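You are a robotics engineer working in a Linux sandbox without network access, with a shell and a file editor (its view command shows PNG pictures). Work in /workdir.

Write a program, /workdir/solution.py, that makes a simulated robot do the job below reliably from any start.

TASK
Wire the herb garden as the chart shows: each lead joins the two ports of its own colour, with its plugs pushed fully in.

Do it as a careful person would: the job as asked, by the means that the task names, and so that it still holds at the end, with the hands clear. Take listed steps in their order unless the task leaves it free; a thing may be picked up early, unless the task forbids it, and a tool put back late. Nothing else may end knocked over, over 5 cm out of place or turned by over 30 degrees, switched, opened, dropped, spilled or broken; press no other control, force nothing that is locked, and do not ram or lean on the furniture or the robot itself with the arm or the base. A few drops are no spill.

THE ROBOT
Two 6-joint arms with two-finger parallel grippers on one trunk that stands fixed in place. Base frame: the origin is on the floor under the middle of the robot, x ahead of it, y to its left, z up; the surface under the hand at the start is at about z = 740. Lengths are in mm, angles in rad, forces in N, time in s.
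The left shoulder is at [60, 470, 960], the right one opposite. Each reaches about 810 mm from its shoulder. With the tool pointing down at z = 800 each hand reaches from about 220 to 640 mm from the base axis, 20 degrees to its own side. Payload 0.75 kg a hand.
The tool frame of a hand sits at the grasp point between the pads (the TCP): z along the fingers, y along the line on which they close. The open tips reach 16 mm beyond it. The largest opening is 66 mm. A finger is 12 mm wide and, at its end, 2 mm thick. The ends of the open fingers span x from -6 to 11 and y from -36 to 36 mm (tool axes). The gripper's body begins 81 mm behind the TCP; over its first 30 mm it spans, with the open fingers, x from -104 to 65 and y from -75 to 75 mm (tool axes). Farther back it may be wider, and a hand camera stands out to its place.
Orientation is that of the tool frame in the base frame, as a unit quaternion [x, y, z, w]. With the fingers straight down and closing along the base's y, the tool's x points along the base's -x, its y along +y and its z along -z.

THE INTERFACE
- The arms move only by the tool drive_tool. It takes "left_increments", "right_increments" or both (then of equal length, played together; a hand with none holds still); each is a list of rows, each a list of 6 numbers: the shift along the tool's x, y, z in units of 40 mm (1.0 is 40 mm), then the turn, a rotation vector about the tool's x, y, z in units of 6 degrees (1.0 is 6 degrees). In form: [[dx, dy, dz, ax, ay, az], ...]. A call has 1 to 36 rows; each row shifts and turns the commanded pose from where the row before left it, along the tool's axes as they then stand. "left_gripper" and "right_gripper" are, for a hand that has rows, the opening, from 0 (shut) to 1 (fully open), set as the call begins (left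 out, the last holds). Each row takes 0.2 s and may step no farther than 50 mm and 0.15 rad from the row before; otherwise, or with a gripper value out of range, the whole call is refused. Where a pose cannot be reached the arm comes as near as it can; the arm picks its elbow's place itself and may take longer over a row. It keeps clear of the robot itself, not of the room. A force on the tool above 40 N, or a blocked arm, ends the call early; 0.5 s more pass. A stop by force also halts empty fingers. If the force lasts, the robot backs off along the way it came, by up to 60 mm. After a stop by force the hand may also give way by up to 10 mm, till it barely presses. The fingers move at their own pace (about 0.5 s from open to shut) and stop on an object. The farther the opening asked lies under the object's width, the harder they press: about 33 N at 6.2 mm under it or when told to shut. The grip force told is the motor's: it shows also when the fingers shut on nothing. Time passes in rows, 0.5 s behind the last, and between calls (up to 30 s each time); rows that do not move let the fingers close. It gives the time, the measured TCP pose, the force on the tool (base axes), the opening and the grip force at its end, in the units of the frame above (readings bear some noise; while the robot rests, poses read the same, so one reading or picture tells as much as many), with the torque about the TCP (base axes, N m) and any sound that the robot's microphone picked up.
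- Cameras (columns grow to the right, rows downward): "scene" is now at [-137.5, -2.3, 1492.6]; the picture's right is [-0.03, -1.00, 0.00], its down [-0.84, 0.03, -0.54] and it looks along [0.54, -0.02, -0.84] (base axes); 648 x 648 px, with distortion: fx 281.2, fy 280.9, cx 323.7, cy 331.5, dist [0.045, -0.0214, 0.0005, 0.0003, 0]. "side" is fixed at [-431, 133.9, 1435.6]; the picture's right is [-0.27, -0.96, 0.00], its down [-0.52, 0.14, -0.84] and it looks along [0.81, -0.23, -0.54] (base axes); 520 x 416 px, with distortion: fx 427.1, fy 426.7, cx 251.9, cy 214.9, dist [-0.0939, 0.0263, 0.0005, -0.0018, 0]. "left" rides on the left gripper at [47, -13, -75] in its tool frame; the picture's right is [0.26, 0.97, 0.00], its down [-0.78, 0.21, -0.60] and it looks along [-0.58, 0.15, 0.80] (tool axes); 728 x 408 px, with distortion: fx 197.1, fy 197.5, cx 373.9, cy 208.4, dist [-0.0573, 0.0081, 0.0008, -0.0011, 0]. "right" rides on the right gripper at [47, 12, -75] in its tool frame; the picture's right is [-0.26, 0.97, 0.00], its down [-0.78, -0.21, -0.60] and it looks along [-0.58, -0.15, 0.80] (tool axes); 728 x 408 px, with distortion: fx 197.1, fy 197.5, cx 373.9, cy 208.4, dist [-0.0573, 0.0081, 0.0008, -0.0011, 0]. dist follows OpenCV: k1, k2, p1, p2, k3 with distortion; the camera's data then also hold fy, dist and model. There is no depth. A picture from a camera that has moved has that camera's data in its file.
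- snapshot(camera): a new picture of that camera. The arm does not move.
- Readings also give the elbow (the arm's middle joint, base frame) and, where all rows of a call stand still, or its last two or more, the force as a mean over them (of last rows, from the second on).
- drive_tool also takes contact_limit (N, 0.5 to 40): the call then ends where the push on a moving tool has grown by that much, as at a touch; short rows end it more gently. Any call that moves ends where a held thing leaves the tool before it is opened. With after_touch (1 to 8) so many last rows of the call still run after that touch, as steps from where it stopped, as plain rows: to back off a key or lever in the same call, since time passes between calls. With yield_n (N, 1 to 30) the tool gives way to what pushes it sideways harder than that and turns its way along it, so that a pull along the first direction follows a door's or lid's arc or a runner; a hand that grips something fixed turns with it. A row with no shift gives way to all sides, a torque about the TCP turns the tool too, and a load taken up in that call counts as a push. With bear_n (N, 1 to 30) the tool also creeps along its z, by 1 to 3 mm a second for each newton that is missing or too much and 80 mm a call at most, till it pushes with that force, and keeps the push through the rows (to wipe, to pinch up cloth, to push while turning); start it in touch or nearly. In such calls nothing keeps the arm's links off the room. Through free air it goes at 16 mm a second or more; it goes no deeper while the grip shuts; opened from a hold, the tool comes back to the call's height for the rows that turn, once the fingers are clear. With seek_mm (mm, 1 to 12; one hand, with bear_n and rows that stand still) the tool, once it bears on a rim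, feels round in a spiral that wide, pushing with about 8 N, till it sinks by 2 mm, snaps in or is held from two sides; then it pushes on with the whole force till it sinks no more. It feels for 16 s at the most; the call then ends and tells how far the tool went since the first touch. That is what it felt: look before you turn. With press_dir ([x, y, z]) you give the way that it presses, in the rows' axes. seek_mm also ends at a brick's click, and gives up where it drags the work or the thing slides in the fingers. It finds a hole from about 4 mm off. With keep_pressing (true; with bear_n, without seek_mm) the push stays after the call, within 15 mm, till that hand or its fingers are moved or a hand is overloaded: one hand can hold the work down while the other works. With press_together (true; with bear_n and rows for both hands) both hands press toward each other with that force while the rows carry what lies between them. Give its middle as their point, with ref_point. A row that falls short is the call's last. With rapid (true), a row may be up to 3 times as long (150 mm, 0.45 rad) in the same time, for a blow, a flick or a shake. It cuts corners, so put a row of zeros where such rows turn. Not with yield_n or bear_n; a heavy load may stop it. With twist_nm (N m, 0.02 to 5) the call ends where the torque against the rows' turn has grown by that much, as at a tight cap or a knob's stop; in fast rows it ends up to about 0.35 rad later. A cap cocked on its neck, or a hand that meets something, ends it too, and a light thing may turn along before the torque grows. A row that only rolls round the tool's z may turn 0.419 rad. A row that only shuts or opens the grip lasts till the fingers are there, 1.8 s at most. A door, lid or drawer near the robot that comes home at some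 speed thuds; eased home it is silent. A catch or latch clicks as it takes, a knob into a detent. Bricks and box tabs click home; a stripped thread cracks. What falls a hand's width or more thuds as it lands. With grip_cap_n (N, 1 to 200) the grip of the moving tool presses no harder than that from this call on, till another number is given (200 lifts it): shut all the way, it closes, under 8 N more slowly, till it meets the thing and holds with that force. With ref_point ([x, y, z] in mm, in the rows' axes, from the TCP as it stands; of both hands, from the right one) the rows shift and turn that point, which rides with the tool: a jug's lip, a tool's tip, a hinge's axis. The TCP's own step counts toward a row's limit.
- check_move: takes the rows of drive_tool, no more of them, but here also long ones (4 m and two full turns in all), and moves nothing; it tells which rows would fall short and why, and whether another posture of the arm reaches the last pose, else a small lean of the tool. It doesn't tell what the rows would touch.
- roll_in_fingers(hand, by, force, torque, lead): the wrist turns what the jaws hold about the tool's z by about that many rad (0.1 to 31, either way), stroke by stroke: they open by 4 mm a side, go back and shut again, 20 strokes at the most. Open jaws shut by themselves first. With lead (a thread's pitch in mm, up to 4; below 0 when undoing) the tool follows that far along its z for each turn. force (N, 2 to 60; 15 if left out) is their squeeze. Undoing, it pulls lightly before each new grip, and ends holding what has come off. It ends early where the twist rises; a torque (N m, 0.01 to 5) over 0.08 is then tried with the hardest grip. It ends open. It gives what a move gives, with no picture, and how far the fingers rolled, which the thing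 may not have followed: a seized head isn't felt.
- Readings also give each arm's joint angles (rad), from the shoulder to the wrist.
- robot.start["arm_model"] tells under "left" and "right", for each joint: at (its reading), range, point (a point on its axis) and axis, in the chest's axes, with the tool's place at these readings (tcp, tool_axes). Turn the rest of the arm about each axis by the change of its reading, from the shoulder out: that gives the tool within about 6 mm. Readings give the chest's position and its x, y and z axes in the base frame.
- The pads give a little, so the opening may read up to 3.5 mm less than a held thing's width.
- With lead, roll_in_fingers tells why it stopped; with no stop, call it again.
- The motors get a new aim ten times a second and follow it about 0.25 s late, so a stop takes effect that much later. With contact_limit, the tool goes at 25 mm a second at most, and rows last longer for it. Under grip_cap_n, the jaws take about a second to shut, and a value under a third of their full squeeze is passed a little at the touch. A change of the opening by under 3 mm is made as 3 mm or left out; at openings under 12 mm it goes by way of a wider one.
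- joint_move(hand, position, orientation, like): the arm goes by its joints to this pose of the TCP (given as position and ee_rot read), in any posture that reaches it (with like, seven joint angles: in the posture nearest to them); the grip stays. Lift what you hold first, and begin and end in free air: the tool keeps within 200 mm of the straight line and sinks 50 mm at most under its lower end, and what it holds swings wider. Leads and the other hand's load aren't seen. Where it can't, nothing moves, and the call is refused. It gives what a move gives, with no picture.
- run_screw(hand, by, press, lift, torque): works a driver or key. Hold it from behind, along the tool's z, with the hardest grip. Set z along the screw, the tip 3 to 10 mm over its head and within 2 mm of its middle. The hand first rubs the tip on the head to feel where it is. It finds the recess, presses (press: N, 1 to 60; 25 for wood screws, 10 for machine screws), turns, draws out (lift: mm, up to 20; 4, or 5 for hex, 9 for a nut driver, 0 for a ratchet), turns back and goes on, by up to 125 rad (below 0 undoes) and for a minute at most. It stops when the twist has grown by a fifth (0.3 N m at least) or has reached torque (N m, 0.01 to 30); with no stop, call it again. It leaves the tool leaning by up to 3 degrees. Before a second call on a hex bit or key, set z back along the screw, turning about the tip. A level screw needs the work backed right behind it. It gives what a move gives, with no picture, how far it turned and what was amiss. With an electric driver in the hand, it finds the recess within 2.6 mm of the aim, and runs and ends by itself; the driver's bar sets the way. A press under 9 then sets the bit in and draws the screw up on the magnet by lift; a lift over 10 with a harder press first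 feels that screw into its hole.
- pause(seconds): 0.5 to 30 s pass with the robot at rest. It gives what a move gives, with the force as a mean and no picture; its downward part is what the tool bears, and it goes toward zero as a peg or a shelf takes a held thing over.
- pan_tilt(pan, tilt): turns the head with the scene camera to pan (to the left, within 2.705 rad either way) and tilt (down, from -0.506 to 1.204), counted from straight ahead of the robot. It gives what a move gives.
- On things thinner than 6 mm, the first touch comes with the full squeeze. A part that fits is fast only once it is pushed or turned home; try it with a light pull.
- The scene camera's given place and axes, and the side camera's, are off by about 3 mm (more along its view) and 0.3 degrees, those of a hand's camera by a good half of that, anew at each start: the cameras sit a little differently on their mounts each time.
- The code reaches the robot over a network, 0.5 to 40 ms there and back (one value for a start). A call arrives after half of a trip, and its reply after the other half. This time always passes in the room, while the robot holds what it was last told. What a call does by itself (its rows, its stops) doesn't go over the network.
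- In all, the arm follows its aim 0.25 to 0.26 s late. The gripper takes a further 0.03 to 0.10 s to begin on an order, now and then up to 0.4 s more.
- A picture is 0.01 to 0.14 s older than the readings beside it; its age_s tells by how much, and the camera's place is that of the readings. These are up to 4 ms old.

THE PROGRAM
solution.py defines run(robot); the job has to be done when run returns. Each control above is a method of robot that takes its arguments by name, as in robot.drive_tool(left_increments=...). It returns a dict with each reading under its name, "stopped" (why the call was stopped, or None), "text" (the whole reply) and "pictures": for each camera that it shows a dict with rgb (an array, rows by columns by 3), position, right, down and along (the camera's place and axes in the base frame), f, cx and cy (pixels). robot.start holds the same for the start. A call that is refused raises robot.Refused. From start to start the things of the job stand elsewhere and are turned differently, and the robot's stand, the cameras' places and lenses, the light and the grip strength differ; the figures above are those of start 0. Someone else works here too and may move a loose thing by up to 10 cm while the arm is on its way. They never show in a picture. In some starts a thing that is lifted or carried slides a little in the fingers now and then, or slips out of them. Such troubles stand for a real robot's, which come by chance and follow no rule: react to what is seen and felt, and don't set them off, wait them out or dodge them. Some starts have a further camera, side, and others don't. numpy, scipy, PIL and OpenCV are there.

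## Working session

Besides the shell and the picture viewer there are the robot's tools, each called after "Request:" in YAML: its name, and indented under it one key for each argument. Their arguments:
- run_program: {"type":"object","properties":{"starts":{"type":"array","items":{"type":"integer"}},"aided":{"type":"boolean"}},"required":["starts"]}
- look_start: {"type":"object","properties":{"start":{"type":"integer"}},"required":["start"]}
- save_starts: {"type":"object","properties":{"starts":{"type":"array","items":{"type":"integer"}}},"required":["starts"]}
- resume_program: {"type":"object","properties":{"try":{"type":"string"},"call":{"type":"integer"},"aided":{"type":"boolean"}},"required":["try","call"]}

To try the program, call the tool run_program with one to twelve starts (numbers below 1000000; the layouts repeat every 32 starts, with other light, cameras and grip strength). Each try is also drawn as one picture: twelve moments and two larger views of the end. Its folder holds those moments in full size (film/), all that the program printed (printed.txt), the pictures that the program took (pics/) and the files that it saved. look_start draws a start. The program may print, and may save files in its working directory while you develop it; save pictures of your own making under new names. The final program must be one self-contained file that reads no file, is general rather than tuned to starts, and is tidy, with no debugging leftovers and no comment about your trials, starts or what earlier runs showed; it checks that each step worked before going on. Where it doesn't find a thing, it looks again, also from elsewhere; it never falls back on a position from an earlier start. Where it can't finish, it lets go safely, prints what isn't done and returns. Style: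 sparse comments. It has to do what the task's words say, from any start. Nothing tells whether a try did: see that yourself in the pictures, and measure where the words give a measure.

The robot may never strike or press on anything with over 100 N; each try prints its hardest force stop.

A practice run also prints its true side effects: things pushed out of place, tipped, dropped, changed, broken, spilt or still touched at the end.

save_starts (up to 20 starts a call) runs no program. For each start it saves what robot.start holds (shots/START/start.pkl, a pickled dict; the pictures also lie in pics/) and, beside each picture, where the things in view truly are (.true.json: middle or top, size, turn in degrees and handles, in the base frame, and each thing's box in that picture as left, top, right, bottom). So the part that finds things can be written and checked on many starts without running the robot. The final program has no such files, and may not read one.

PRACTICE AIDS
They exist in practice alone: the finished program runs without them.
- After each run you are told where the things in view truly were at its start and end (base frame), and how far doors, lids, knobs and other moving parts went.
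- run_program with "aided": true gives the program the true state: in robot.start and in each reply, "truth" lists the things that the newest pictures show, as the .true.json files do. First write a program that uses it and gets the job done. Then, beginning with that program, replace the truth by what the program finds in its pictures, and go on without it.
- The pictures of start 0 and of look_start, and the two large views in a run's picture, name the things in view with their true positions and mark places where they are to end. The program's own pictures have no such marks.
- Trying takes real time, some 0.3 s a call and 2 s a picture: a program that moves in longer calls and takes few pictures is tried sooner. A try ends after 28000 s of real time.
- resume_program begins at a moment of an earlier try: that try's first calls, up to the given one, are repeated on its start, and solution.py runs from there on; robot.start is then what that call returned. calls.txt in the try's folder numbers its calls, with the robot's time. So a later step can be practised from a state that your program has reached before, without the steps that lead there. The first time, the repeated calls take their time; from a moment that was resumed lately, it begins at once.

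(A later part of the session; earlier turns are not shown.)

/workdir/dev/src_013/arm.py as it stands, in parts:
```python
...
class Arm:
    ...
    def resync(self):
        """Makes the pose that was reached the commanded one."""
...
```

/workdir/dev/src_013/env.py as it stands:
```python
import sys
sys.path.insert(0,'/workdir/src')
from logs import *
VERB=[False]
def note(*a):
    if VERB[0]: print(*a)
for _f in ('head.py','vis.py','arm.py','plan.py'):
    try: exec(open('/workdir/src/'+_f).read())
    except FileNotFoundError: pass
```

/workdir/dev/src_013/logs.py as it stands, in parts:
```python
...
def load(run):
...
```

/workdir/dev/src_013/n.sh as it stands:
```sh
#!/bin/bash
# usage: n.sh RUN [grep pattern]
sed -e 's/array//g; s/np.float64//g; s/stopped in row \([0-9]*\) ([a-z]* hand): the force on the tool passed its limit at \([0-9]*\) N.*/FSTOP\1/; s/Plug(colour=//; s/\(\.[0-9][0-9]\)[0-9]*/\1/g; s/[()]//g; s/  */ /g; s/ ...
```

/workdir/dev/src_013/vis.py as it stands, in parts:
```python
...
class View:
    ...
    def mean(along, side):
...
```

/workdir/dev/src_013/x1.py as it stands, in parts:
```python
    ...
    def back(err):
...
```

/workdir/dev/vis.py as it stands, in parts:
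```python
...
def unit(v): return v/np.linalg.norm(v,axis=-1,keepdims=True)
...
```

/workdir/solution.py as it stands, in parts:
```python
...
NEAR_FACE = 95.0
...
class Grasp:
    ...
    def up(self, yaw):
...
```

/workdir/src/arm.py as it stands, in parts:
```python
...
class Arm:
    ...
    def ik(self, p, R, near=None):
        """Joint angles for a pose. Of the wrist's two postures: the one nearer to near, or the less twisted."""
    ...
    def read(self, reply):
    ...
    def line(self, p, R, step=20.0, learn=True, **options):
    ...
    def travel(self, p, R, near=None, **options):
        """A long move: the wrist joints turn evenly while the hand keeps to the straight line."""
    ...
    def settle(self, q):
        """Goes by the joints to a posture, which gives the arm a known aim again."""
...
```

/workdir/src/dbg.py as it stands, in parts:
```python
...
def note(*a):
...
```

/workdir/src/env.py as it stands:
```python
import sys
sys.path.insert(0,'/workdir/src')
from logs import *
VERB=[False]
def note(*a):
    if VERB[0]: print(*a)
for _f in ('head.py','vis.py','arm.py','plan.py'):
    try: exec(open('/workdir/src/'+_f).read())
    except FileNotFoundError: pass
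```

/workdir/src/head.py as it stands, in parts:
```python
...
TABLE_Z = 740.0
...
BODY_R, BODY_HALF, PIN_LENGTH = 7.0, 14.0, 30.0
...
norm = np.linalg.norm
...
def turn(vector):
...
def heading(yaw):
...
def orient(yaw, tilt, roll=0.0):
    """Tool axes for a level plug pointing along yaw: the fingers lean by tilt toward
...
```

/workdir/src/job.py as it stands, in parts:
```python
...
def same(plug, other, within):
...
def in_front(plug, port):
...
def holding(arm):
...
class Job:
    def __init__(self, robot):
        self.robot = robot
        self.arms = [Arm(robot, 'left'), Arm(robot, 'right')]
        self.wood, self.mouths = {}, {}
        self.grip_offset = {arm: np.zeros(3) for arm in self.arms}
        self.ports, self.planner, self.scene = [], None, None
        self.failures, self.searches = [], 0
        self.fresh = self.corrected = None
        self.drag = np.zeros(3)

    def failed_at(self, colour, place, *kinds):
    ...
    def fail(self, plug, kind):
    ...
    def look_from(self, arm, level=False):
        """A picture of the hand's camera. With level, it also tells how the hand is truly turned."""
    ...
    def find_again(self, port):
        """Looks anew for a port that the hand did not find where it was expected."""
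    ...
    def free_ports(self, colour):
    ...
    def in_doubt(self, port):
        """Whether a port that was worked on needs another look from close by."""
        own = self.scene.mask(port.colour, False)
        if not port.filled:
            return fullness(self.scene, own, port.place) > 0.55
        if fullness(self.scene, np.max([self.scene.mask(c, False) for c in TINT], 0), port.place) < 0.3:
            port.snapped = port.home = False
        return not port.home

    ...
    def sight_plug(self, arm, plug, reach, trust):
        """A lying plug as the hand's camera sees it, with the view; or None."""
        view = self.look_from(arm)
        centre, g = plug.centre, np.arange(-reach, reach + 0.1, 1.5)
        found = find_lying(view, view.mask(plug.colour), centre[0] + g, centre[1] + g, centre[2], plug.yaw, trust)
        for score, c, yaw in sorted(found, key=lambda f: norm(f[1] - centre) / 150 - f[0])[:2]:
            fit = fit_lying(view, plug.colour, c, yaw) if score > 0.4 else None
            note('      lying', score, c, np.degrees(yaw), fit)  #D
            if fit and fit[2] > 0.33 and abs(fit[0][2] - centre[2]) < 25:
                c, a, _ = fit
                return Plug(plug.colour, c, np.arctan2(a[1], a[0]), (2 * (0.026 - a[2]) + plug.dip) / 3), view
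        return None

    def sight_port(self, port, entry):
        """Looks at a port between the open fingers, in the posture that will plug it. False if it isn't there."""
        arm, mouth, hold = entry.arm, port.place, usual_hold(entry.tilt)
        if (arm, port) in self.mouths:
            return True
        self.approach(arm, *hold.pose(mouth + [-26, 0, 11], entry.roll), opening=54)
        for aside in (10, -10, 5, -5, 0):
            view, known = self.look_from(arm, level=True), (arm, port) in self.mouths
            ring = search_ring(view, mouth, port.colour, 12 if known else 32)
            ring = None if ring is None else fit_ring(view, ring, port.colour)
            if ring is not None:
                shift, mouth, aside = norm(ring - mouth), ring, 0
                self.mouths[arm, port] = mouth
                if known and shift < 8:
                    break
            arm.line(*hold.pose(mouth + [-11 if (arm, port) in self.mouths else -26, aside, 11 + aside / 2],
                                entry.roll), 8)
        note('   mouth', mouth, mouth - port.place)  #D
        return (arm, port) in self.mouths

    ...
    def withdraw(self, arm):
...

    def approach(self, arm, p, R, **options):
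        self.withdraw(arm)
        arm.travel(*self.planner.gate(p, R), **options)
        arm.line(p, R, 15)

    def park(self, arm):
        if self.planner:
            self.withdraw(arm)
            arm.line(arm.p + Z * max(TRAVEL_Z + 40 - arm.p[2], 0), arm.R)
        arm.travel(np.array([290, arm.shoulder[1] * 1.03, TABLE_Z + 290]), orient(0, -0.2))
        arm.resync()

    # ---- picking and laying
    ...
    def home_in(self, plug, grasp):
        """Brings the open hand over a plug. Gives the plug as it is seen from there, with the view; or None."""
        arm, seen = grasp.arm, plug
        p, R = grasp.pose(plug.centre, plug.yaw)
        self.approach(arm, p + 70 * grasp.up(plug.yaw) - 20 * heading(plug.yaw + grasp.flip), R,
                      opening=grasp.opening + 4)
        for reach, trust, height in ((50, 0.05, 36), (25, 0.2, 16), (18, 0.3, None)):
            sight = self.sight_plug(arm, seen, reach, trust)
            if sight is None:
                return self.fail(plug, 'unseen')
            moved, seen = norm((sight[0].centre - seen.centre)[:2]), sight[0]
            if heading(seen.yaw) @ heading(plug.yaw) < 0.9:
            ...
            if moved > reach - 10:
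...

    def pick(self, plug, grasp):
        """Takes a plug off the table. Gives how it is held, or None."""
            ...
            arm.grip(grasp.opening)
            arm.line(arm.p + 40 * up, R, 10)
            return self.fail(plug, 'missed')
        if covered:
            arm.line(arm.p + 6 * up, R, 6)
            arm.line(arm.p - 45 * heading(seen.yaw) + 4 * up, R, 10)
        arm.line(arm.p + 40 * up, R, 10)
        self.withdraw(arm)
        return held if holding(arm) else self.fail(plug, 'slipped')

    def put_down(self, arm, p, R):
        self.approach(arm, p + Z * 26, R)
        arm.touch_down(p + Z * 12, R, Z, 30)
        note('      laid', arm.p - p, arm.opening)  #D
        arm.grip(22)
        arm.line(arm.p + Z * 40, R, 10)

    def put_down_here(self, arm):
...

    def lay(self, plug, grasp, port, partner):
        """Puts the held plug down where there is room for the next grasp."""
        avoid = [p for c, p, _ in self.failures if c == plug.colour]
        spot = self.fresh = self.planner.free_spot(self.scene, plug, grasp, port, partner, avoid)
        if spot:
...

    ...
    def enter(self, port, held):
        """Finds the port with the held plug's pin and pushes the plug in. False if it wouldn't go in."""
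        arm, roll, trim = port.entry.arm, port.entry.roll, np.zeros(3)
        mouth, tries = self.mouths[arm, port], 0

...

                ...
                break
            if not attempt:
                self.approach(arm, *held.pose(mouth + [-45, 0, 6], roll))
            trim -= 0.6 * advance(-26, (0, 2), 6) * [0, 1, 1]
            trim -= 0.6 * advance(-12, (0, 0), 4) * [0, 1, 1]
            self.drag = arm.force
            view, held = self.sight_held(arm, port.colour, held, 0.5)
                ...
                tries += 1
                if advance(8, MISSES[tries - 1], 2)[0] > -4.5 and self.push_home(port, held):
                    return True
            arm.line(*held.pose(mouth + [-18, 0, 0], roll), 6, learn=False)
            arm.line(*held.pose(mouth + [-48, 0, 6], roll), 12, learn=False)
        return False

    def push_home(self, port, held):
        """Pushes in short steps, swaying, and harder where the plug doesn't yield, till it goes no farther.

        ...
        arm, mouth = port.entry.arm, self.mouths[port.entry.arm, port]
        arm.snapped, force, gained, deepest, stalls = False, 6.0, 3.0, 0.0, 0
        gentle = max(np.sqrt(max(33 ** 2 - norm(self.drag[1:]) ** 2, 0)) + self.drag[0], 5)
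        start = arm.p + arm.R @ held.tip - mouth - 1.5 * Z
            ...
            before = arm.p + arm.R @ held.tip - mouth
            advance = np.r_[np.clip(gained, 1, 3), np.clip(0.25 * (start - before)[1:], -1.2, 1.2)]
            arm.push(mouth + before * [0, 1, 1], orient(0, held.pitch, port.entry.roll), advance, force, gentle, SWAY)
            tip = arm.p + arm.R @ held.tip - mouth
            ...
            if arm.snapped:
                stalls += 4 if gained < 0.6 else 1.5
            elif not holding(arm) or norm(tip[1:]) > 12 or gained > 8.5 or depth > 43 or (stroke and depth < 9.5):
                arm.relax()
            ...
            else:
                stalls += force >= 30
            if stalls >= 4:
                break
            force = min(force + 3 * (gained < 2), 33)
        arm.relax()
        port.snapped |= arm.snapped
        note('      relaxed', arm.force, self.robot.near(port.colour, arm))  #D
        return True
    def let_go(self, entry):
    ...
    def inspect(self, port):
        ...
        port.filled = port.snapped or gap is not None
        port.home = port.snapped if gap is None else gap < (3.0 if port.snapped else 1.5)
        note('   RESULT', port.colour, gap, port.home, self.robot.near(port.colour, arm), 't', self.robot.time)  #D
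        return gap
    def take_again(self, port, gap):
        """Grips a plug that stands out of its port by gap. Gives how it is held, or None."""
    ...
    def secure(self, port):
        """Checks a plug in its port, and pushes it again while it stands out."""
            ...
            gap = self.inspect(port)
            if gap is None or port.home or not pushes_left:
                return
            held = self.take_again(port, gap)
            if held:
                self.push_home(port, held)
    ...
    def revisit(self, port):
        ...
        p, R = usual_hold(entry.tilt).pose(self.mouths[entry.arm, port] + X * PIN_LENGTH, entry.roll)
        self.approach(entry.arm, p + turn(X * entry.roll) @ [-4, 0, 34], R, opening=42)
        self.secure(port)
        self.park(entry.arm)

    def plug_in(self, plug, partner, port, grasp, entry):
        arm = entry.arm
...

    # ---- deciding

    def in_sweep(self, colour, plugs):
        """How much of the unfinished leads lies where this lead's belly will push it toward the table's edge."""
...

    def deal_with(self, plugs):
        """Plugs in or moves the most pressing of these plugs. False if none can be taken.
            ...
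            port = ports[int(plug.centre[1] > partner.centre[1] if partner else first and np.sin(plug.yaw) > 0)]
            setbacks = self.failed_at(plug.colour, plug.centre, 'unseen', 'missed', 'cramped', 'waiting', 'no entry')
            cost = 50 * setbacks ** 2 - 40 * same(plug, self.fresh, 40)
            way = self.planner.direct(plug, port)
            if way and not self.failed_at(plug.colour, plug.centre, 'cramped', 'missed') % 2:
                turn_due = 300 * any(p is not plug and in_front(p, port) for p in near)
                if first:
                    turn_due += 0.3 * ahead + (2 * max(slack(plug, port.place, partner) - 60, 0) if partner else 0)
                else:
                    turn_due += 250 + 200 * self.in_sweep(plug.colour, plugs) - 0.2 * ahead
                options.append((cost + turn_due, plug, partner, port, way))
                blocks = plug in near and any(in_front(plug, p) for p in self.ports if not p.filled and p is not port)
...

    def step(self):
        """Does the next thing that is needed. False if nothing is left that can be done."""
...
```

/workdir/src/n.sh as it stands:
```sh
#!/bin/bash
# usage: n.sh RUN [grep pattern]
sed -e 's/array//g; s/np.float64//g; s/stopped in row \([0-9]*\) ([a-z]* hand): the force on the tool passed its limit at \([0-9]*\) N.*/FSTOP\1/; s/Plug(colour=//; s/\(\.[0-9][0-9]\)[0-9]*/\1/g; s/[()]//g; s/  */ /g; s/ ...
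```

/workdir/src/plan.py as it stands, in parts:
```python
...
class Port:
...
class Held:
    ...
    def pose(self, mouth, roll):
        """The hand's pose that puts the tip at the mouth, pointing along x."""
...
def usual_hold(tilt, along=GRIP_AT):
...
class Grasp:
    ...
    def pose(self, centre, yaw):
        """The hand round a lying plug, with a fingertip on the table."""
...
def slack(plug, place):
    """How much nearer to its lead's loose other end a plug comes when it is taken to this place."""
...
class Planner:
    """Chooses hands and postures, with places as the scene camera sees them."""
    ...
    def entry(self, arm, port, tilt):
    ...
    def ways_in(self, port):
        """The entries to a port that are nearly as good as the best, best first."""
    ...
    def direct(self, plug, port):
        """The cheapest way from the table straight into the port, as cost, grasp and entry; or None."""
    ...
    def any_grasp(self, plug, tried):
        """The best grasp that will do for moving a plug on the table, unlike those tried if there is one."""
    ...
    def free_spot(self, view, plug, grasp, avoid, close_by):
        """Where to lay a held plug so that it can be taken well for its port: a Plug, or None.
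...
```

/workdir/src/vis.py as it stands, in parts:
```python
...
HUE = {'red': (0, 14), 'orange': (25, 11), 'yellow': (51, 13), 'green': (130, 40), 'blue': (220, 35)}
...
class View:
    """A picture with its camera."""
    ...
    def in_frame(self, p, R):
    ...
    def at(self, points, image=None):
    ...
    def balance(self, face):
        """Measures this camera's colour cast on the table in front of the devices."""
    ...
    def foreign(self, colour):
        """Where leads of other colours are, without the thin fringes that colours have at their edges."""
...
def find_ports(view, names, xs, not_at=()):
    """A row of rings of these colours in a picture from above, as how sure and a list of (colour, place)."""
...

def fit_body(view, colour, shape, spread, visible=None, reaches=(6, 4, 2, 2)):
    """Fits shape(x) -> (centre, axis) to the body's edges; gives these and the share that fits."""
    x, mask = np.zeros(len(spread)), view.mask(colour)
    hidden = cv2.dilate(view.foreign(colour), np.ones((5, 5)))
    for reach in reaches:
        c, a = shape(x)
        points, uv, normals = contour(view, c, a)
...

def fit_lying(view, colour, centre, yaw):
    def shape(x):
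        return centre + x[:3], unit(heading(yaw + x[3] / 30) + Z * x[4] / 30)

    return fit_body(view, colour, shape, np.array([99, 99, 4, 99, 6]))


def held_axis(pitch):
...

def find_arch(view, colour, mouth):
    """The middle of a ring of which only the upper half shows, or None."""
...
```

```bash
cd /workdir/src; cat > sub.py <<'E'
def sub(f, pairs):
    s=open('/workdir/src/'+f).read()
    for a,b in pairs:
        assert s.count(a)==1,(f,a,s.count(a))
        s=s.replace(a,b)
    open('/workdir/src/'+f,'w').write(s)
def between(f,a,b,new):
    s=open('/workdir/src/'+f).read()
    assert s.count(a)==1,(a,s.count(a))
    i=s.index(a);j=s.index(b,i+1) if b else len(s)
    open('/workdir/src/'+f,'w').write(s[:i]+new+s[j:])
E
python3 - <<'E'
from sub import *
sub('vis.py',[
("visible=None, reaches=(6, 4, 2, 2)):","visible=None, reaches=(6, 4, 2, 2), wary=True):"),
("""gives these and the share that fits.\"\"\"
""","""gives these and the share that fits.

    If wary, edges next to other leads are left out.
    \"\"\"
"""),
("hidden = cv2.dilate(view.foreign(colour), np.ones((5, 5)))","hidden = cv2.dilate(view.foreign(colour), np.ones((5, 5))) * wary"),
("""def fit_lying(view, colour, centre, yaw):
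""","""def fit_lying(view, colour, centre, yaw):
    \"\"\"Body centre and axis of a plug that lies about here, or None.\"\"\"
"""),
("""    return fit_body(view, colour, shape, np.array([99, 99, 4, 99, 6]))
""","""    for wary in (True, False):
        fit = fit_body(view, colour, shape, np.array([99, 99, 4, 99, 6]), wary=wary)
        note('      lying fit', wary, fit)  #D
        if fit and fit[2] > 0.33:
            return fit[:2]
    return None
"""),
("""def find_arch(""","""def lead_across(view, colour, centre, pitch):
    \"\"\"Whether another lead runs over a held plug at the fingers; all in tool axes.\"\"\"
    a = held_axis(pitch)
    across = unit(np.cross(a, view.p - centre))
    points = centre + np.arange(2, 17.0)[:, None, None] * a + np.arange(-7, 7.1, 0.5)[:, None] * across
    note('      across', (view.at(points, view.foreign(colour)) > 0.3).mean())  #D
    return (view.at(points, view.foreign(colour)) > 0.3).mean() > 0.1


def find_arch("""),
])
sub('job.py',[
("""            if fit and fit[2] > 0.33 and abs(fit[0][2] - centre[2]) < 25:
                c, a, _ = fit
""","""            if fit and abs(fit[0][2] - centre[2]) < 25:
                c, a = fit
"""),
("""        self.failures, self.searches = [], 0
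""","""        self.failures, self.grasps_tried, self.searches = [], [], 0
"""),
("""            port.snapped = port.home = False
        return not port.home""","""            port.snapped = port.firm = port.home = False
        return not port.home"""),
("""        self.approach(arm, *hold.pose(mouth + [-26, 0, 11], entry.roll), opening=54)
""","""        self.approach(arm, *hold.pose(mouth + [-26, 0, 11], entry.roll), hold.pose(mouth, entry.roll), opening=54)
"""),
("""    def approach(self, arm, p, R, **options):
        self.withdraw(arm)
        arm.travel(*self.planner.gate(p, R), **options)
        arm.line(p, R, 15)
""","""    def approach(self, arm, p, R, onward=None, **options):
        \"\"\"Goes to a pose, in the posture that suits the pose after it. False if the hand is held up.\"\"\"
        self.withdraw(arm)
        gate, _ = self.planner.gate(p, R)
        arm.travel(gate, R, arm.ik(*(onward or (p, R))), **options)
        if norm(arm.p - gate) < 45:
            arm.line(p, R, 15)
        return norm(arm.p - p) < 25
"""),
("""        arm.travel(np.array([290, arm.shoulder[1] * 1.03, TABLE_Z + 290]), orient(0, -0.2))
        arm.resync()
""","""        pose = np.array([290, arm.shoulder[1] * 1.03, TABLE_Z + 290]), orient(0, -0.2)
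        arm.travel(*pose)
        arm.settle(arm.ik(*pose))
"""),
("""        self.approach(arm, p + 70 * grasp.up(plug.yaw) - 20 * heading(plug.yaw + grasp.flip), R,
                      opening=grasp.opening + 4)
""","""        above = p + 70 * grasp.up(plug.yaw) - 20 * heading(plug.yaw + grasp.flip)
        if not self.approach(arm, above, R, (p, R), opening=grasp.opening + 4):
            return self.fail(plug, 'cramped')
"""),
("""        arm.line(arm.p + 40 * up, R, 10)
        self.withdraw(arm)
        return held if holding(arm) else self.fail(plug, 'slipped')

    def put_down(self, arm, p, R):
        self.approach(arm, p + Z * 26, R)
""","""        arm.line(arm.p + 40 * up, R, 10)
        if not holding(arm):
            return self.fail(plug, 'slipped')
        if sum(c == plug.colour and kind == 'tangled' for c, _, kind in self.failures) < 3:
            pinched = held.centre - grasp.along * np.cos(grasp.flip) * held_axis(held.pitch)
            if lead_across(self.look_from(arm).in_frame(arm.p, arm.R), plug.colour, pinched, held.pitch):
                self.fail(plug, 'tangled')
                return self.lay(plug, grasp, close_by=True)
        self.withdraw(arm)
        return held

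    def put_down(self, arm, p, R):
        if not self.approach(arm, p + Z * 26, R):
            p, R = np.array([min(arm.p[0], self.planner.face - 60), arm.p[1], p[2]]), arm.R
            arm.line(p + Z * 26, R, 10)
"""),
("""    def lay(self, plug, grasp, port, partner):""","""    def lay(self, plug, grasp, close_by=False):"""),
("free_spot(self.scene, plug, grasp, port, partner, avoid)","free_spot(self.scene, plug, grasp, avoid, close_by)"),
("""        \"\"\"Finds the port with the held plug's pin and pushes the plug in. False if it wouldn't go in.\"\"\"
""","""        \"\"\"Finds the port with the held plug's pin and pushes the plug in. Gives what went wrong, if anything.\"\"\"
"""),
("""            if not attempt:
                self.approach(arm, *held.pose(mouth + [-45, 0, 6], roll))
            trim -= 0.6 * advance(-26, (0, 2), 6) * [0, 1, 1]
            trim -= 0.6 * advance(-12, (0, 0), 4) * [0, 1, 1]
""","""            if not attempt and not self.approach(arm, *held.pose(mouth + [-45, 0, 6], roll), held.pose(mouth, roll)):
                return 'snagged'
            for x, z, step in ((-26, 2, 6), (-12, 0, 4)):
                error = advance(x, (0, z), step)
                if norm(error) > 22:
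                    return 'snagged'
                trim -= 0.6 * error * [0, 1, 1]
"""),
("""and self.push_home(port, held):
                    return True
""","""and self.push_home(port, held):
                    return None
"""),
("""            arm.line(*held.pose(mouth + [-48, 0, 6], roll), 12, learn=False)
        return False
""","""            arm.line(*held.pose(mouth + [-48, 0, 6], roll), 12, learn=False)
        return 'no entry'
"""),
("""        arm.snapped, force, gained, deepest, stalls = False, 6.0, 3.0, 0.0, 0
""","""        arm.snapped, force, gained, deepest, stalls, since_snap = False, 6.0, 3.0, 0.0, 0, []
        hardest = 21 if port.snapped else 33
"""),
("""            advance = np.r_[np.clip(gained, 1, 3), np.clip(0.25 * (start - before)[1:], -1.2, 1.2)]
""","""            back = start - before
            advance = np.r_[np.clip(gained, 1, 3), np.clip(back[1:] / 4, -1.2, 1.2)] + Z * np.clip(back[2] + 3, -3, 0)
"""),
("""                stalls += 4 if gained < 0.6 else 1.5
""","""                since_snap.append(gained)
                force, stalls = max(force, 12), len(since_snap)
"""),
("stalls += force >= 30","stalls += force >= hardest - 3"),
("force = min(force + 3 * (gained < 2), 33)","force = min(force + 3 * (gained < 2), hardest)"),
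("""        port.snapped |= arm.snapped
        note('      relaxed', arm.force,""","""        port.firm = port.snapped or sum(since_snap) > 2.5
        port.snapped |= arm.snapped
        port.pushes += 1
        note('      relaxed', sum(since_snap), arm.force,"""),
("""        port.home = port.snapped if gap is None else gap < (3.0 if port.snapped else 1.5)
""","""        port.home = port.firm if gap is None else gap < (3.0 if port.firm else 1.5 if port.pushes > 2 else -9)
"""),
("""            if gap is None or port.home or not pushes_left:
                return
            held = self.take_again(port, gap)
""","""            if port.home or not (port.filled and pushes_left):
                return
            held = self.take_again(port, max(gap or 0, 0))
"""),
("""        self.approach(entry.arm, p + turn(X * entry.roll) @ [-4, 0, 34], R, opening=42)
        self.secure(port)
""","""        if self.approach(entry.arm, p + turn(X * entry.roll) @ [-4, 0, 34], R, (p - X * PIN_LENGTH, R), opening=42):
            self.secure(port)
"""),
("arm.resync()\n            if holding","arm.settle(arm.q)\n            if holding"),
])
between('job.py',"    def plug_in(self","    # ---- deciding","""    def plug_in(self, plug, grasp, entry):
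        arm, port = entry.arm, plug.port
        if not self.sight_port(port, entry):
            self.fail(plug, 'waiting')
            self.park(arm)
            return self.find_again(port)
        held = self.pick(plug, grasp)
        if held:
            port.entry, port.snapped, port.firm, port.pushes = entry, False, False, 0
            trouble = self.enter(port, held)
            if trouble:
                self.fail(plug, trouble)
                if holding(arm):
                    self.lay(plug, grasp, close_by=trouble == 'snagged')
                for other in self.ports:
                    other.home &= trouble != 'snagged'
            else:
                self.let_go(entry)
                self.secure(port)
        self.park(arm)

    def move(self, plug, grasp):
        self.grasps_tried.append((plug, grasp))
        if self.pick(plug, grasp):
            self.lay(plug, grasp)
        self.park(grasp.arm)

""")
between('job.py',"    def deal_with(self","    def step(self",'''    def assign_ports(self, plugs):
        for plug in plugs:
            plug.partner = next((p for p in plugs if p.colour == plug.colour and p is not plug), None)
            ports = sorted(self.free_ports(plug.colour), key=lambda p: p.place[1])
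            on_left = plug.centre[1] > plug.partner.centre[1] if plug.partner else np.sin(plug.yaw) > 0
            plug.port = ports[-1 if on_left else 0]

    def turn_of(self, plug, plugs):
        """How long a plug should wait.

        The short leads come first, then one end of each long lead, and then their second ends from the
        outermost lead inward. Of a loose lead's ends, the one that draws the other along goes first.
        """
        short = np.ptp([p.place[1] for p in self.ports if p.colour == plug.colour]) < 200
        ahead = self.planner.face - plug.centre[0]
        if len(self.free_ports(plug.colour)) == 1:
            return (80 if short else 380 + 200 * self.in_sweep(plug.colour, plugs)) - 0.2 * ahead
        own, other = (slack(p, p.port.place) for p in (plug, plug.partner)) if plug.partner else (0, 0)
        return (0 if short else 180) + 0.3 * ahead + 2 * max(own - max(other, 60), 0)

    def deal_with(self, plugs):
        """Plugs in or moves the most pressing of these plugs. False if none can be taken.

        Plugs that lie near the devices are taken before others are plugged in over them.
        """
        self.assign_ports(plugs)
        near, options = [p for p in plugs if self.planner.face - p.centre[0] < NEAR_FACE], []
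        for plug in plugs:
            setbacks = self.failed_at(plug.colour, plug.centre)
            wait = self.turn_of(plug, plugs) + 40 * setbacks ** 2 - 40 * same(plug, self.fresh, 40)
            blocked = any(p is not plug and in_front(p, plug.port) for p in near)
            blocks = plug in near and any(in_front(plug, p) for p in self.ports if not p.filled and p is not plug.port)
            way = self.planner.direct(plug, plug.port)
            if way and not self.failed_at(plug.colour, plug.centre, 'cramped', 'missed', 'unseen') % 2:
                options.append((wait + 400 * blocked - 60 * blocks, plug, way))
                wait += 200 if blocks else 900
            options.append((wait + (-60 if blocks else 40 if plug in near else 100), plug, None))
        options.sort(key=lambda option: option[0])
        note('   options', [(round(o[0]), o[1].colour, round(o[1].centre[1]), 'P' if o[2] else 'M') for o in options[:6]])  #D
        self.fresh = None
        for _, plug, way in options:
            if way:
                note('PLUG', plug.colour, plug.centre, np.degrees(plug.yaw), way[1].arm.name, np.degrees([way[1].tilt, way[1].roll, way[2].roll]), plug.port.place, way[0], 't', self.robot.time)  #D
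                self.plug_in(plug, *way[1:])
                return True
            grasp = self.planner.any_grasp(plug, [g for p, g in self.grasps_tried if same(plug, p, 25)])
            if grasp:
                note('MOVE', plug.colour, plug.centre, np.degrees(plug.yaw), grasp.arm.name, np.degrees([grasp.tilt, grasp.roll, grasp.flip]), 't', self.robot.time)  #D
                self.move(plug, grasp)
                return True
        return False

''')
E
cat t10.py; sh mk
```

```text
from env import *
import re
exec(open('job.py').read())
run=sys.argv[1];L=load(run)
class Fake:
    start=L[0][2];time=0
    def lying(s,c): return ''
job=Job(Fake())
v=View(pic(L[6][2]));v.balance(500)
job.ports=[Port(*f) for f in find_ports(v,2*list(HUE),np.arange(380,680,2.0))[1]];job.planner=Planner(job.arms,job.ports)
for n in sys.argv[2:]:
    job.scene=v=View(pic(L[int(n)][2]));v.balance(job.planner.face)
    for p in job.ports: p.filled=fullness(v,v.mask(p.colour,False),p.place)>0.55
    plugs=job.survey_plugs([v])
    print(n,{c:round(float(job.in_sweep(c,plugs)),2) for c in TINT if job.free_ports(c)})
```

```bash
cd /workdir/src; python3 - <<'E'
from sub import *
between('job.py',"            setbacks = self.failed_at(plug.colour, plug.centre)\n","        options.sort(","""            setbacks = self.failed_at(plug.colour, plug.centre, 'unseen', 'missed', 'cramped', 'waiting', 'no entry')
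            delay = 40 * setbacks ** 2 - 40 * same(plug, self.fresh, 40)
            blocked = any(p is not plug and in_front(p, plug.port) for p in near)
            blocks = plug in near and any(in_front(plug, p) for p in self.ports if not p.filled and p is not plug.port)
            wait, way = self.turn_of(plug, plugs) - 60 * blocks, self.planner.direct(plug, plug.port)
            if way and not self.failed_at(plug.colour, plug.centre, 'unseen', 'missed', 'cramped') % 2:
                options.append((delay + wait + 400 * blocked, plug, way))
                wait += 800
            options.append((delay + (min(wait, 340) if blocks else wait + 100), plug, None))
""")
s=open('job.py').read()
s=s.replace("plug.colour, plug.centre, np.degrees(plug.yaw), way","\"colour='%s'\" % plug.colour, plug.centre, '(%d)' % np.degrees(plug.yaw), way").replace("plug.colour, plug.centre, np.degrees(plug.yaw), grasp","\"colour='%s'\" % plug.colour, plug.centre, '(%d)' % np.degrees(plug.yaw), grasp")
open('job.py','w').write(s)
E
sed -i "s/s\/Plug(colour=\/\/;/s\/Plug(colour=\/\/; s\/colour=\/\/;/" n.sh; sh mk
cat > t12.py <<'E'
from env import *
exec(open('job.py').read())
np.set_printoptions(precision=1,suppress=True)
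import time
for st in map(int,sys.argv[1:]):
    S=pickle.load(open(f'/workdir/shots/{st}/start.pkl','rb'))
    class Fake:
        start=S;time=0
        def lying(s,c): return ''
    job=Job(Fake())
    v=View(S['pictures']['scene']);v.balance(500)
    job.ports=[Port(*f) for f in find_ports(v,2*list(HUE),np.arange(380,680,2.0))[1]];job.planner=Planner(job.arms,job.ports)
    t=time.time()
    print(st,job.planner.face,[(p.colour[:3],int(p.place[1]),w.arm.name[0],round(np.degrees(w.tilt)),round(np.degrees(w.roll)),round(w.cost),w.arm.ik(*usual_hold(w.tilt).pose(p.place,w.roll))[3:5].round(2).tolist()) for p in sorted(job.ports,key=lambda p:p.place[1])[:4] for w in job.planner.ways_in(p)[:1]])
E
ls ../shots | tr '\n' ' '; python3 t12.py 0 1 2 3 4 5 6 7 8 9 10
```

```text
0 1 10 100 101 102 103 104 105 106 107 108 109 11 110 111 112 113 114 115 116 117 118 119 12 13 14 15 16 17 18 19 2 20 21 22 23 24 25 26 27 28 29 3 30 31 4 5 6 7 8 9 0 446.0 [('ora', -526, 'r', 30, 12, 3, [1.58, 0.36]), ('blu', -426, 'r', 30, -12, 4, [-1.65, 0.35]), ('gre', -336, 'r', 30, -6, 1, [-1.34, 0.37]), ('gre', -232, 'r', 30, 0, 0, [-1.06, 0.42])]
1 558.0 [('ora', -426, 'r', 30, -12, 4, [-1.13, 0.33]), ('blu', -326, 'r', 30, -6, 1, [-0.91, 0.39]), ('gre', -236, 'r', 30, 0, 0, [-0.74, 0.43]), ('gre', -132, 'r', 30, 6, 3, [-0.59, 0.51])]
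2 514.0 [('ora', -436, 'r', 30, -18, 4, [-1.39, 0.42]), ('blu', -334, 'r', 30, -6, 1, [-1.09, 0.36]), ('gre', -242, 'r', 30, 0, 0, [-0.9, 0.4]), ('gre', -134, 'r', 30, 0, 0, [-0.71, 0.61])]
3 558.0 [('ora', -480, 'r', 30, 18, 4, [1.27, 0.39]), ('blu', -378, 'r', 30, -12, 3, [-1.05, 0.41]), ('gre', -290, 'r', 30, -6, 1, [-0.86, 0.45]), ('gre', -182, 'r', 30, 0, 0, [-0.68, 0.54])]
4 510.0 [('ora', -430, 'r', 30, -12, 4, [-1.39, 0.31]), ('blu', -330, 'r', 30, -6, 1, [-1.1, 0.36]), ('gre', -240, 'r', 30, 0, 0, [-0.91, 0.4]), ('gre', -130, 'r', 30, 0, 0, [-0.71, 0.62])]
5 514.0 [('ora', -430, 'r', 30, -12, 4, [-1.36, 0.31]), ('blu', -328, 'r', 30, -6, 1, [-1.08, 0.37]), ('gre', -240, 'r', 30, 0, 0, [-0.89, 0.4]), ('gre', -130, 'r', 30, 0, 0, [-0.7, 0.62])]
6 504.0 [('ora', -478, 'r', 30, 18, 4, [1.52, 0.38]), ('blu', -378, 'r', 30, -12, 3, [-1.24, 0.4]), ('gre', -288, 'r', 30, -6, 1, [-1.01, 0.44]), ('gre', -182, 'r', 30, 0, 0, [-0.81, 0.51])]
7 510.0 [('ora', -540, 'r', 30, 12, 3, [1.29, 0.36]), ('blu', -440, 'r', 30, -18, 4, [-1.41, 0.42]), ('gre', -348, 'r', 30, -6, 2, [-1.15, 0.33]), ('gre', -242, 'r', 30, 0, 0, [-0.91, 0.4])]
8 502.0 [('ora', -426, 'r', 30, -12, 4, [-1.41, 0.32]), ('blu', -328, 'r', 30, -6, 1, [-1.12, 0.37]), ('gre', -236, 'r', 30, 0, 0, [-0.92, 0.41]), ('gre', -132, 'r', 30, 0, 0, [-0.73, 0.61])]
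9 558.0 [('ora', -378, 'r', 30, -12, 3, [-1.05, 0.41]), ('blu', -278, 'r', 30, 0, 1, [-0.78, 0.35]), ('gre', -184, 'r', 30, 0, 0, [-0.68, 0.53]), ('gre', -82, 'r', 37, 12, 7, [-0.89, 0.44])]
10 460.0 [('ora', -536, 'r', 30, 12, 3, [1.49, 0.37]), ('blu', -438, 'r', 30, -18, 4, [-1.56, 0.44]), ('gre', -344, 'r', 30, -6, 2, [-1.33, 0.35]), ('gre', -236, 'r', 30, 0, 0, [-1.04, 0.41])]
```

Request:
run_program:
  starts: [8,9,10,12,13,14]
  aided: true

```text
start 8: the program ran to its end; ended at 823 s after 583 calls; force stops 3, the hardest at 40 N; side effects: none; picture: runs/021_start8/film.png
truly, at the start (base frame, mm): red lead middle [445.0, 82.0, 743.0]; red plug middle [447.0, 383.0, 747.0], turned 0.0 degrees; red plug middle [442.0, -219.0, 747.0], turned 179.0 degrees; yellow lead middle [398.0, -109.0, 744.0]; yellow plug middle [408.0, 103.0, 747.0], turned -3.0 degrees; yellow plug middle [386.0, -321.0, 747.0], turned 176.0 degrees; green lead middle [376.0, -4.0, 744.0]; green plug middle [388.0, 196.0, 747.0], turned 176.0 degrees; green plug middle [366.0, -203.0, 747.0], turned -3.0 degrees; blue lead middle [416.0, -214.0, 743.0]; blue plug middle [462.0, 69.0, 747.0], turned -9.0 degrees; blue plug middle [369.0, -497.0, 747.0], turned 170.0 degrees; orange lead middle [321.0, 47.0, 743.0]; orange plug middle [343.0, 362.0, 747.0], turned -4.0 degrees; orange plug middle [297.0, -268.0, 747.0], turned 175.0 degrees
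truly, at the end (base frame, mm): red lead middle [380.0, 66.0, 753.0]; red plug middle [501.0, 300.0, 782.0], turned 90.0 degrees; red plug middle [336.0, -221.0, 747.0], turned -180.0 degrees; yellow lead middle [403.0, 58.0, 763.0]; yellow plug middle [501.0, 165.0, 782.0], turned -89.0 degrees; yellow plug middle [501.0, 34.0, 782.0], turned 91.0 degrees; green lead middle [360.0, -159.0, 754.0]; green plug middle [375.0, -1.0, 748.0], turned -58.0 degrees; green plug middle [501.0, -240.0, 782.0], turned -91.0 degrees; blue lead middle [380.0, -231.0, 750.0]; blue plug middle [501.0, -50.0, 782.0], turned 90.0 degrees; blue plug middle [377.0, -510.0, 747.0], turned 173.0 degrees; orange lead middle [347.0, -202.0, 750.0]; orange plug middle [318.0, 106.0, 747.0], turned -2.0 degrees; orange plug middle [501.0, -430.0, 782.0], turned 96.0 degrees
Not done: the yellow port at y = 166 has no plug pushed home.
Not done: the green port at y = -236 has no plug pushed home.
Not done: the blue port at y = -324 has no plug pushed home.
Not done: the red port at y = -6 has no plug pushed home.
Not done: the orange port at y = -90 has no plug pushed home.
Not done: the yellow port at y = 34 has no plug pushed home.
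Not done: the green port at y = -132 has no plug pushed home.
Not done: the blue port at y = -48 has no plug pushed home.

start 9: the program ran to its end; ended at 1266 s after 871 calls; force stops 5, the hardest at 40 N; side effects: none; picture: runs/021_start9/film.png
truly, at the start (base frame, mm): red lead middle [450.0, 61.0, 743.0]; red plug middle [403.0, 358.0, 747.0], turned 9.0 degrees; red plug middle [495.0, -237.0, 747.0], turned -172.0 degrees; yellow lead middle [425.0, -49.0, 745.0]; yellow plug middle [438.0, 161.0, 747.0], turned 1.0 degrees; yellow plug middle [359.0, -247.0, 747.0], turned 153.0 degrees; green lead middle [399.0, 65.0, 746.0]; green plug middle [439.0, 259.0, 747.0], turned 177.0 degrees; green plug middle [317.0, -116.0, 747.0], turned -32.0 degrees; blue lead middle [423.0, -91.0, 743.0]; blue plug middle [385.0, 193.0, 747.0], turned 4.0 degrees; blue plug middle [467.0, -375.0, 747.0], turned -173.0 degrees; orange lead middle [368.0, -59.0, 743.0]; orange plug middle [344.0, 256.0, 747.0], turned 5.0 degrees; orange plug middle [391.0, -374.0, 747.0], turned -176.0 degrees
truly, at the end (base frame, mm): red lead middle [391.0, 187.0, 750.0]; red plug middle [551.0, 350.0, 782.0], turned -84.0 degrees; red plug middle [374.0, -63.0, 761.0], turned 111.0 degrees; yellow lead middle [445.0, 123.0, 764.0]; yellow plug middle [551.0, 215.0, 782.0], turned -90.0 degrees; yellow plug middle [551.0, 84.0, 782.0], turned -90.0 degrees; green lead middle [455.0, -97.0, 765.0]; green plug middle [551.0, -84.0, 782.0], turned 89.0 degrees; green plug middle [551.0, -190.0, 782.0], turned 89.0 degrees; blue lead middle [439.0, -129.0, 759.0]; blue plug middle [551.0, 0.0, 782.0], turned -90.0 degrees; blue plug middle [551.0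, -280.0, 782.0], turned -91.0 degrees; orange lead middle [417.0, -195.0, 756.0]; orange plug middle [551.0, -42.0, 782.0], turned 87.0 degrees; orange plug middle [551.0, -380.0, 782.0], turned 104.0 degrees
Not done: the red port at y = 44 has no plug pushed home.

start 10: the program ran to its end; ended at 1175 s after 821 calls; force stops 4, the hardest at 40 N; side effects: none; picture: runs/021_start10/film.png
truly, at the start (base frame, mm): red lead middle [413.0, -7.0, 743.0]; red plug middle [402.0, 294.0, 747.0], turned 3.0 degrees; red plug middle [422.0, -308.0, 747.0], turned -178.0 degrees; yellow lead middle [389.0, -256.0, 744.0]; yellow plug middle [348.0, -49.0, 747.0], turned 4.0 degrees; yellow plug middle [439.0, -463.0, 747.0], turned -170.0 degrees; green lead middle [329.0, -141.0, 744.0]; green plug middle [351.0, 58.0, 747.0], turned 174.0 degrees; green plug middle [310.0, -340.0, 747.0], turned -5.0 degrees; blue lead middle [370.0, -327.0, 743.0]; blue plug middle [397.0, -42.0, 747.0], turned 1.0 degrees; blue plug middle [330.0, -611.0, 747.0], turned 171.0 degrees; orange lead middle [366.0, -119.0, 744.0]; orange plug middle [363.0, 196.0, 747.0], turned 0.0 degrees; orange plug middle [408.0, -430.0, 747.0], turned -165.0 degrees
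truly, at the end (base frame, mm): red lead middle [356.0, -17.0, 751.0]; red plug middle [451.0, 200.0, 782.0], turned 89.0 degrees; red plug middle [266.0, -277.0, 747.0], turned 142.0 degrees; yellow lead middle [346.0, -33.0, 761.0]; yellow plug middle [451.0, 65.0, 782.0], turned -88.0 degrees; yellow plug middle [451.0, -66.0, 782.0], turned -91.0 degrees; green lead middle [356.0, -258.0, 762.0]; green plug middle [451.0, -234.0, 782.0], turned 89.0 degrees; green plug middle [451.0, -340.0, 782.0], turned 91.0 degrees; blue lead middle [365.0, -318.0, 757.0]; blue plug middle [451.0, -150.0, 782.0], turned 89.0 degrees; blue plug middle [451.0, -430.0, 782.0], turned 91.0 degrees; orange lead middle [368.0, -316.0, 750.0]; orange plug middle [303.0, -51.0, 747.0], turned -12.0 degrees; orange plug middle [451.0, -530.0, 782.0], turned -92.0 degrees
Not done: the yellow port at y = 62 has no plug pushed home.
Not done: the green port at y = -236 has no plug pushed home.
Not done: the blue port at y = -436 has no plug pushed home.
Not done: the red port at y = -112 has no plug pushed home.
Not done: the orange port at y = -196 has no plug pushed home.
Not done: the yellow port at y = -68 has no plug pushed home.
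Not done: the green port at y = -344 has no plug pushed home.
Not done: the blue port at y = -152 has no plug pushed home.

start 12: the program ran to its end; ended at 904 s after 652 calls; force stops 1, the hardest at 40 N; side effects: none; picture: runs/021_start12/film.png
truly, at the start (base frame, mm): red lead middle [486.0, -17.0, 743.0]; red plug middle [451.0, 282.0, 747.0], turned 7.0 degrees; red plug middle [520.0, -316.0, 747.0], turned -174.0 degrees; yellow lead middle [423.0, -115.0, 744.0]; yellow plug middle [446.0, 96.0, 747.0], turned -5.0 degrees; yellow plug middle [401.0, -326.0, 747.0], turned 176.0 degrees; green lead middle [416.0, 66.0, 744.0]; green plug middle [411.0, 266.0, 747.0], turned 180.0 degrees; green plug middle [420.0, -134.0, 747.0], turned 4.0 degrees; blue lead middle [425.0, -257.0, 744.0]; blue plug middle [389.0, 27.0, 747.0], turned 2.0 degrees; blue plug middle [465.0, -541.0, 747.0], turned -172.0 degrees; orange lead middle [336.0, -31.0, 743.0]; orange plug middle [326.0, 285.0, 747.0], turned 2.0 degrees; orange plug middle [344.0, -347.0, 747.0], turned -179.0 degrees
truly, at the end (base frame, mm): red lead middle [445.0, 100.0, 757.0]; red plug middle [551.0, 300.0, 782.0], turned -83.0 degrees; red plug middle [551.0, -8.0, 782.0], turned -91.0 degrees; yellow lead middle [439.0, 97.0, 761.0]; yellow plug middle [551.0, 165.0, 782.0], turned 87.0 degrees; yellow plug middle [551.0, 34.0, 782.0], turned 91.0 degrees; green lead middle [464.0, -145.0, 768.0]; green plug middle [551.0, -134.0, 782.0], turned -75.0 degrees; green plug middle [551.0, -240.0, 782.0], turned -93.0 degrees; blue lead middle [437.0, -194.0, 758.0]; blue plug middle [551.0, -50.0, 782.0], turned -91.0 degrees; blue plug middle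 [551.0, -330.0, 782.0], turned 75.0 degrees; orange lead middle [422.0, -225.0, 756.0]; orange plug middle [551.0, -92.0, 782.0], turned 89.0 degrees; orange plug middle [551.0, -430.0, 782.0], turned 91.0 degrees

start 13: the program ran to its end; ended at 1257 s after 856 calls; force stops 6, the hardest at 40 N; side effects: none; picture: runs/021_start13/film.png
truly, at the start (base frame, mm): red lead middle [418.0, 38.0, 743.0]; red plug middle [400.0, 339.0, 747.0], turned 1.0 degrees; red plug middle [436.0, -262.0, 747.0], turned -177.0 degrees; yellow lead middle [388.0, -105.0, 744.0]; yellow plug middle [387.0, 108.0, 747.0], turned 1.0 degrees; yellow plug middle [389.0, -317.0, 747.0], turned 180.0 degrees; green lead middle [452.0, 45.0, 744.0]; green plug middle [469.0, 243.0, 747.0], turned 167.0 degrees; green plug middle [470.0, -153.0, 747.0], turned 9.0 degrees; blue lead middle [319.0, -179.0, 743.0]; blue plug middle [313.0, 108.0, 747.0], turned 1.0 degrees; blue plug middle [323.0, -466.0, 747.0], turned -180.0 degrees; orange lead middle [348.0, -89.0, 743.0]; orange plug middle [339.0, 226.0, 747.0], turned 2.0 degrees; orange plug middle [356.0, -405.0, 747.0], turned -179.0 degrees
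truly, at the end (base frame, mm): red lead middle [429.0, 86.0, 758.0]; red plug middle [501.0, 300.0, 782.0], turned -77.0 degrees; red plug middle [501.0, -8.0, 782.0], turned -90.0 degrees; yellow lead middle [414.0, 46.0, 771.0]; yellow plug middle [501.0, 165.0, 782.0], turned -89.0 degrees; yellow plug middle [501.0, 34.0, 782.0], turned -90.0 degrees; green lead middle [415.0, -154.0, 763.0]; green plug middle [501.0, -134.0, 782.0], turned 89.0 degrees; green plug middle [501.0, -240.0, 782.0], turned 93.0 degrees; blue lead middle [390.0, -155.0, 756.0]; blue plug middle [501.0, -50.0, 782.0], turned -87.0 degrees; blue plug middle [501.0, -330.0, 782.0], turned -92.0 degrees; orange lead middle [399.0, -208.0, 757.0]; orange plug middle [501.0, -92.0, 782.0], turned -90.0 degrees; orange plug middle [501.0, -430.0, 782.0], turned 93.0 degrees

start 14: the program ran to its end; ended at 1039 s after 775 calls; force stops 4, the hardest at 40 N; side effects: none; picture: runs/021_start14/film.png
truly, at the start (base frame, mm): red lead middle [354.0, -3.0, 744.0]; red plug middle [361.0, 298.0, 747.0], turned 177.0 degrees; red plug middle [346.0, -304.0, 747.0], turned -2.0 degrees; yellow lead middle [443.0, -52.0, 744.0]; yellow plug middle [437.0, 160.0, 747.0], turned 3.0 degrees; yellow plug middle [435.0, -264.0, 747.0], turned 176.0 degrees; green lead middle [465.0, 95.0, 744.0]; green plug middle [470.0, 294.0, 747.0], turned 178.0 degrees; green plug middle [459.0, -105.0, 747.0], turned -3.0 degrees; blue lead middle [348.0, -218.0, 743.0]; blue plug middle [328.0, 66.0, 747.0], turned -7.0 degrees; blue plug middle [386.0, -503.0, 747.0], turned -176.0 degrees; orange lead middle [352.0, 108.0, 744.0]; orange plug middle [318.0, 422.0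, 747.0], turned -175.0 degrees; orange plug middle [384.0, -206.0, 747.0], turned 1.0 degrees
truly, at the end (base frame, mm): red lead middle [384.0, 108.0, 758.0]; red plug middle [501.0, 300.0, 782.0], turned 89.0 degrees; red plug middle [501.0, -8.0, 782.0], turned -89.0 degrees; yellow lead middle [390.0, 102.0, 760.0]; yellow plug middle [501.0, 165.0, 782.0], turned -89.0 degrees; yellow plug middle [501.0, 34.0, 782.0], turned -91.0 degrees; green lead middle [414.0, -144.0, 759.0]; green plug middle [501.0, -134.0, 782.0], turned -88.0 degrees; green plug middle [501.0, -240.0, 782.0], turned -92.0 degrees; blue lead middle [365.0, -183.0, 755.0]; blue plug middle [501.0, -50.0, 782.0], turned 89.0 degrees; blue plug middle [501.0, -330.0, 782.0], turned 92.0 degrees; orange lead middle [395.0, -219.0, 758.0]; orange plug middle [501.0, -92.0, 782.0], turned -89.0 degrees; orange plug middle [501.0, -430.0, 782.0], turned 94.0 degrees
```

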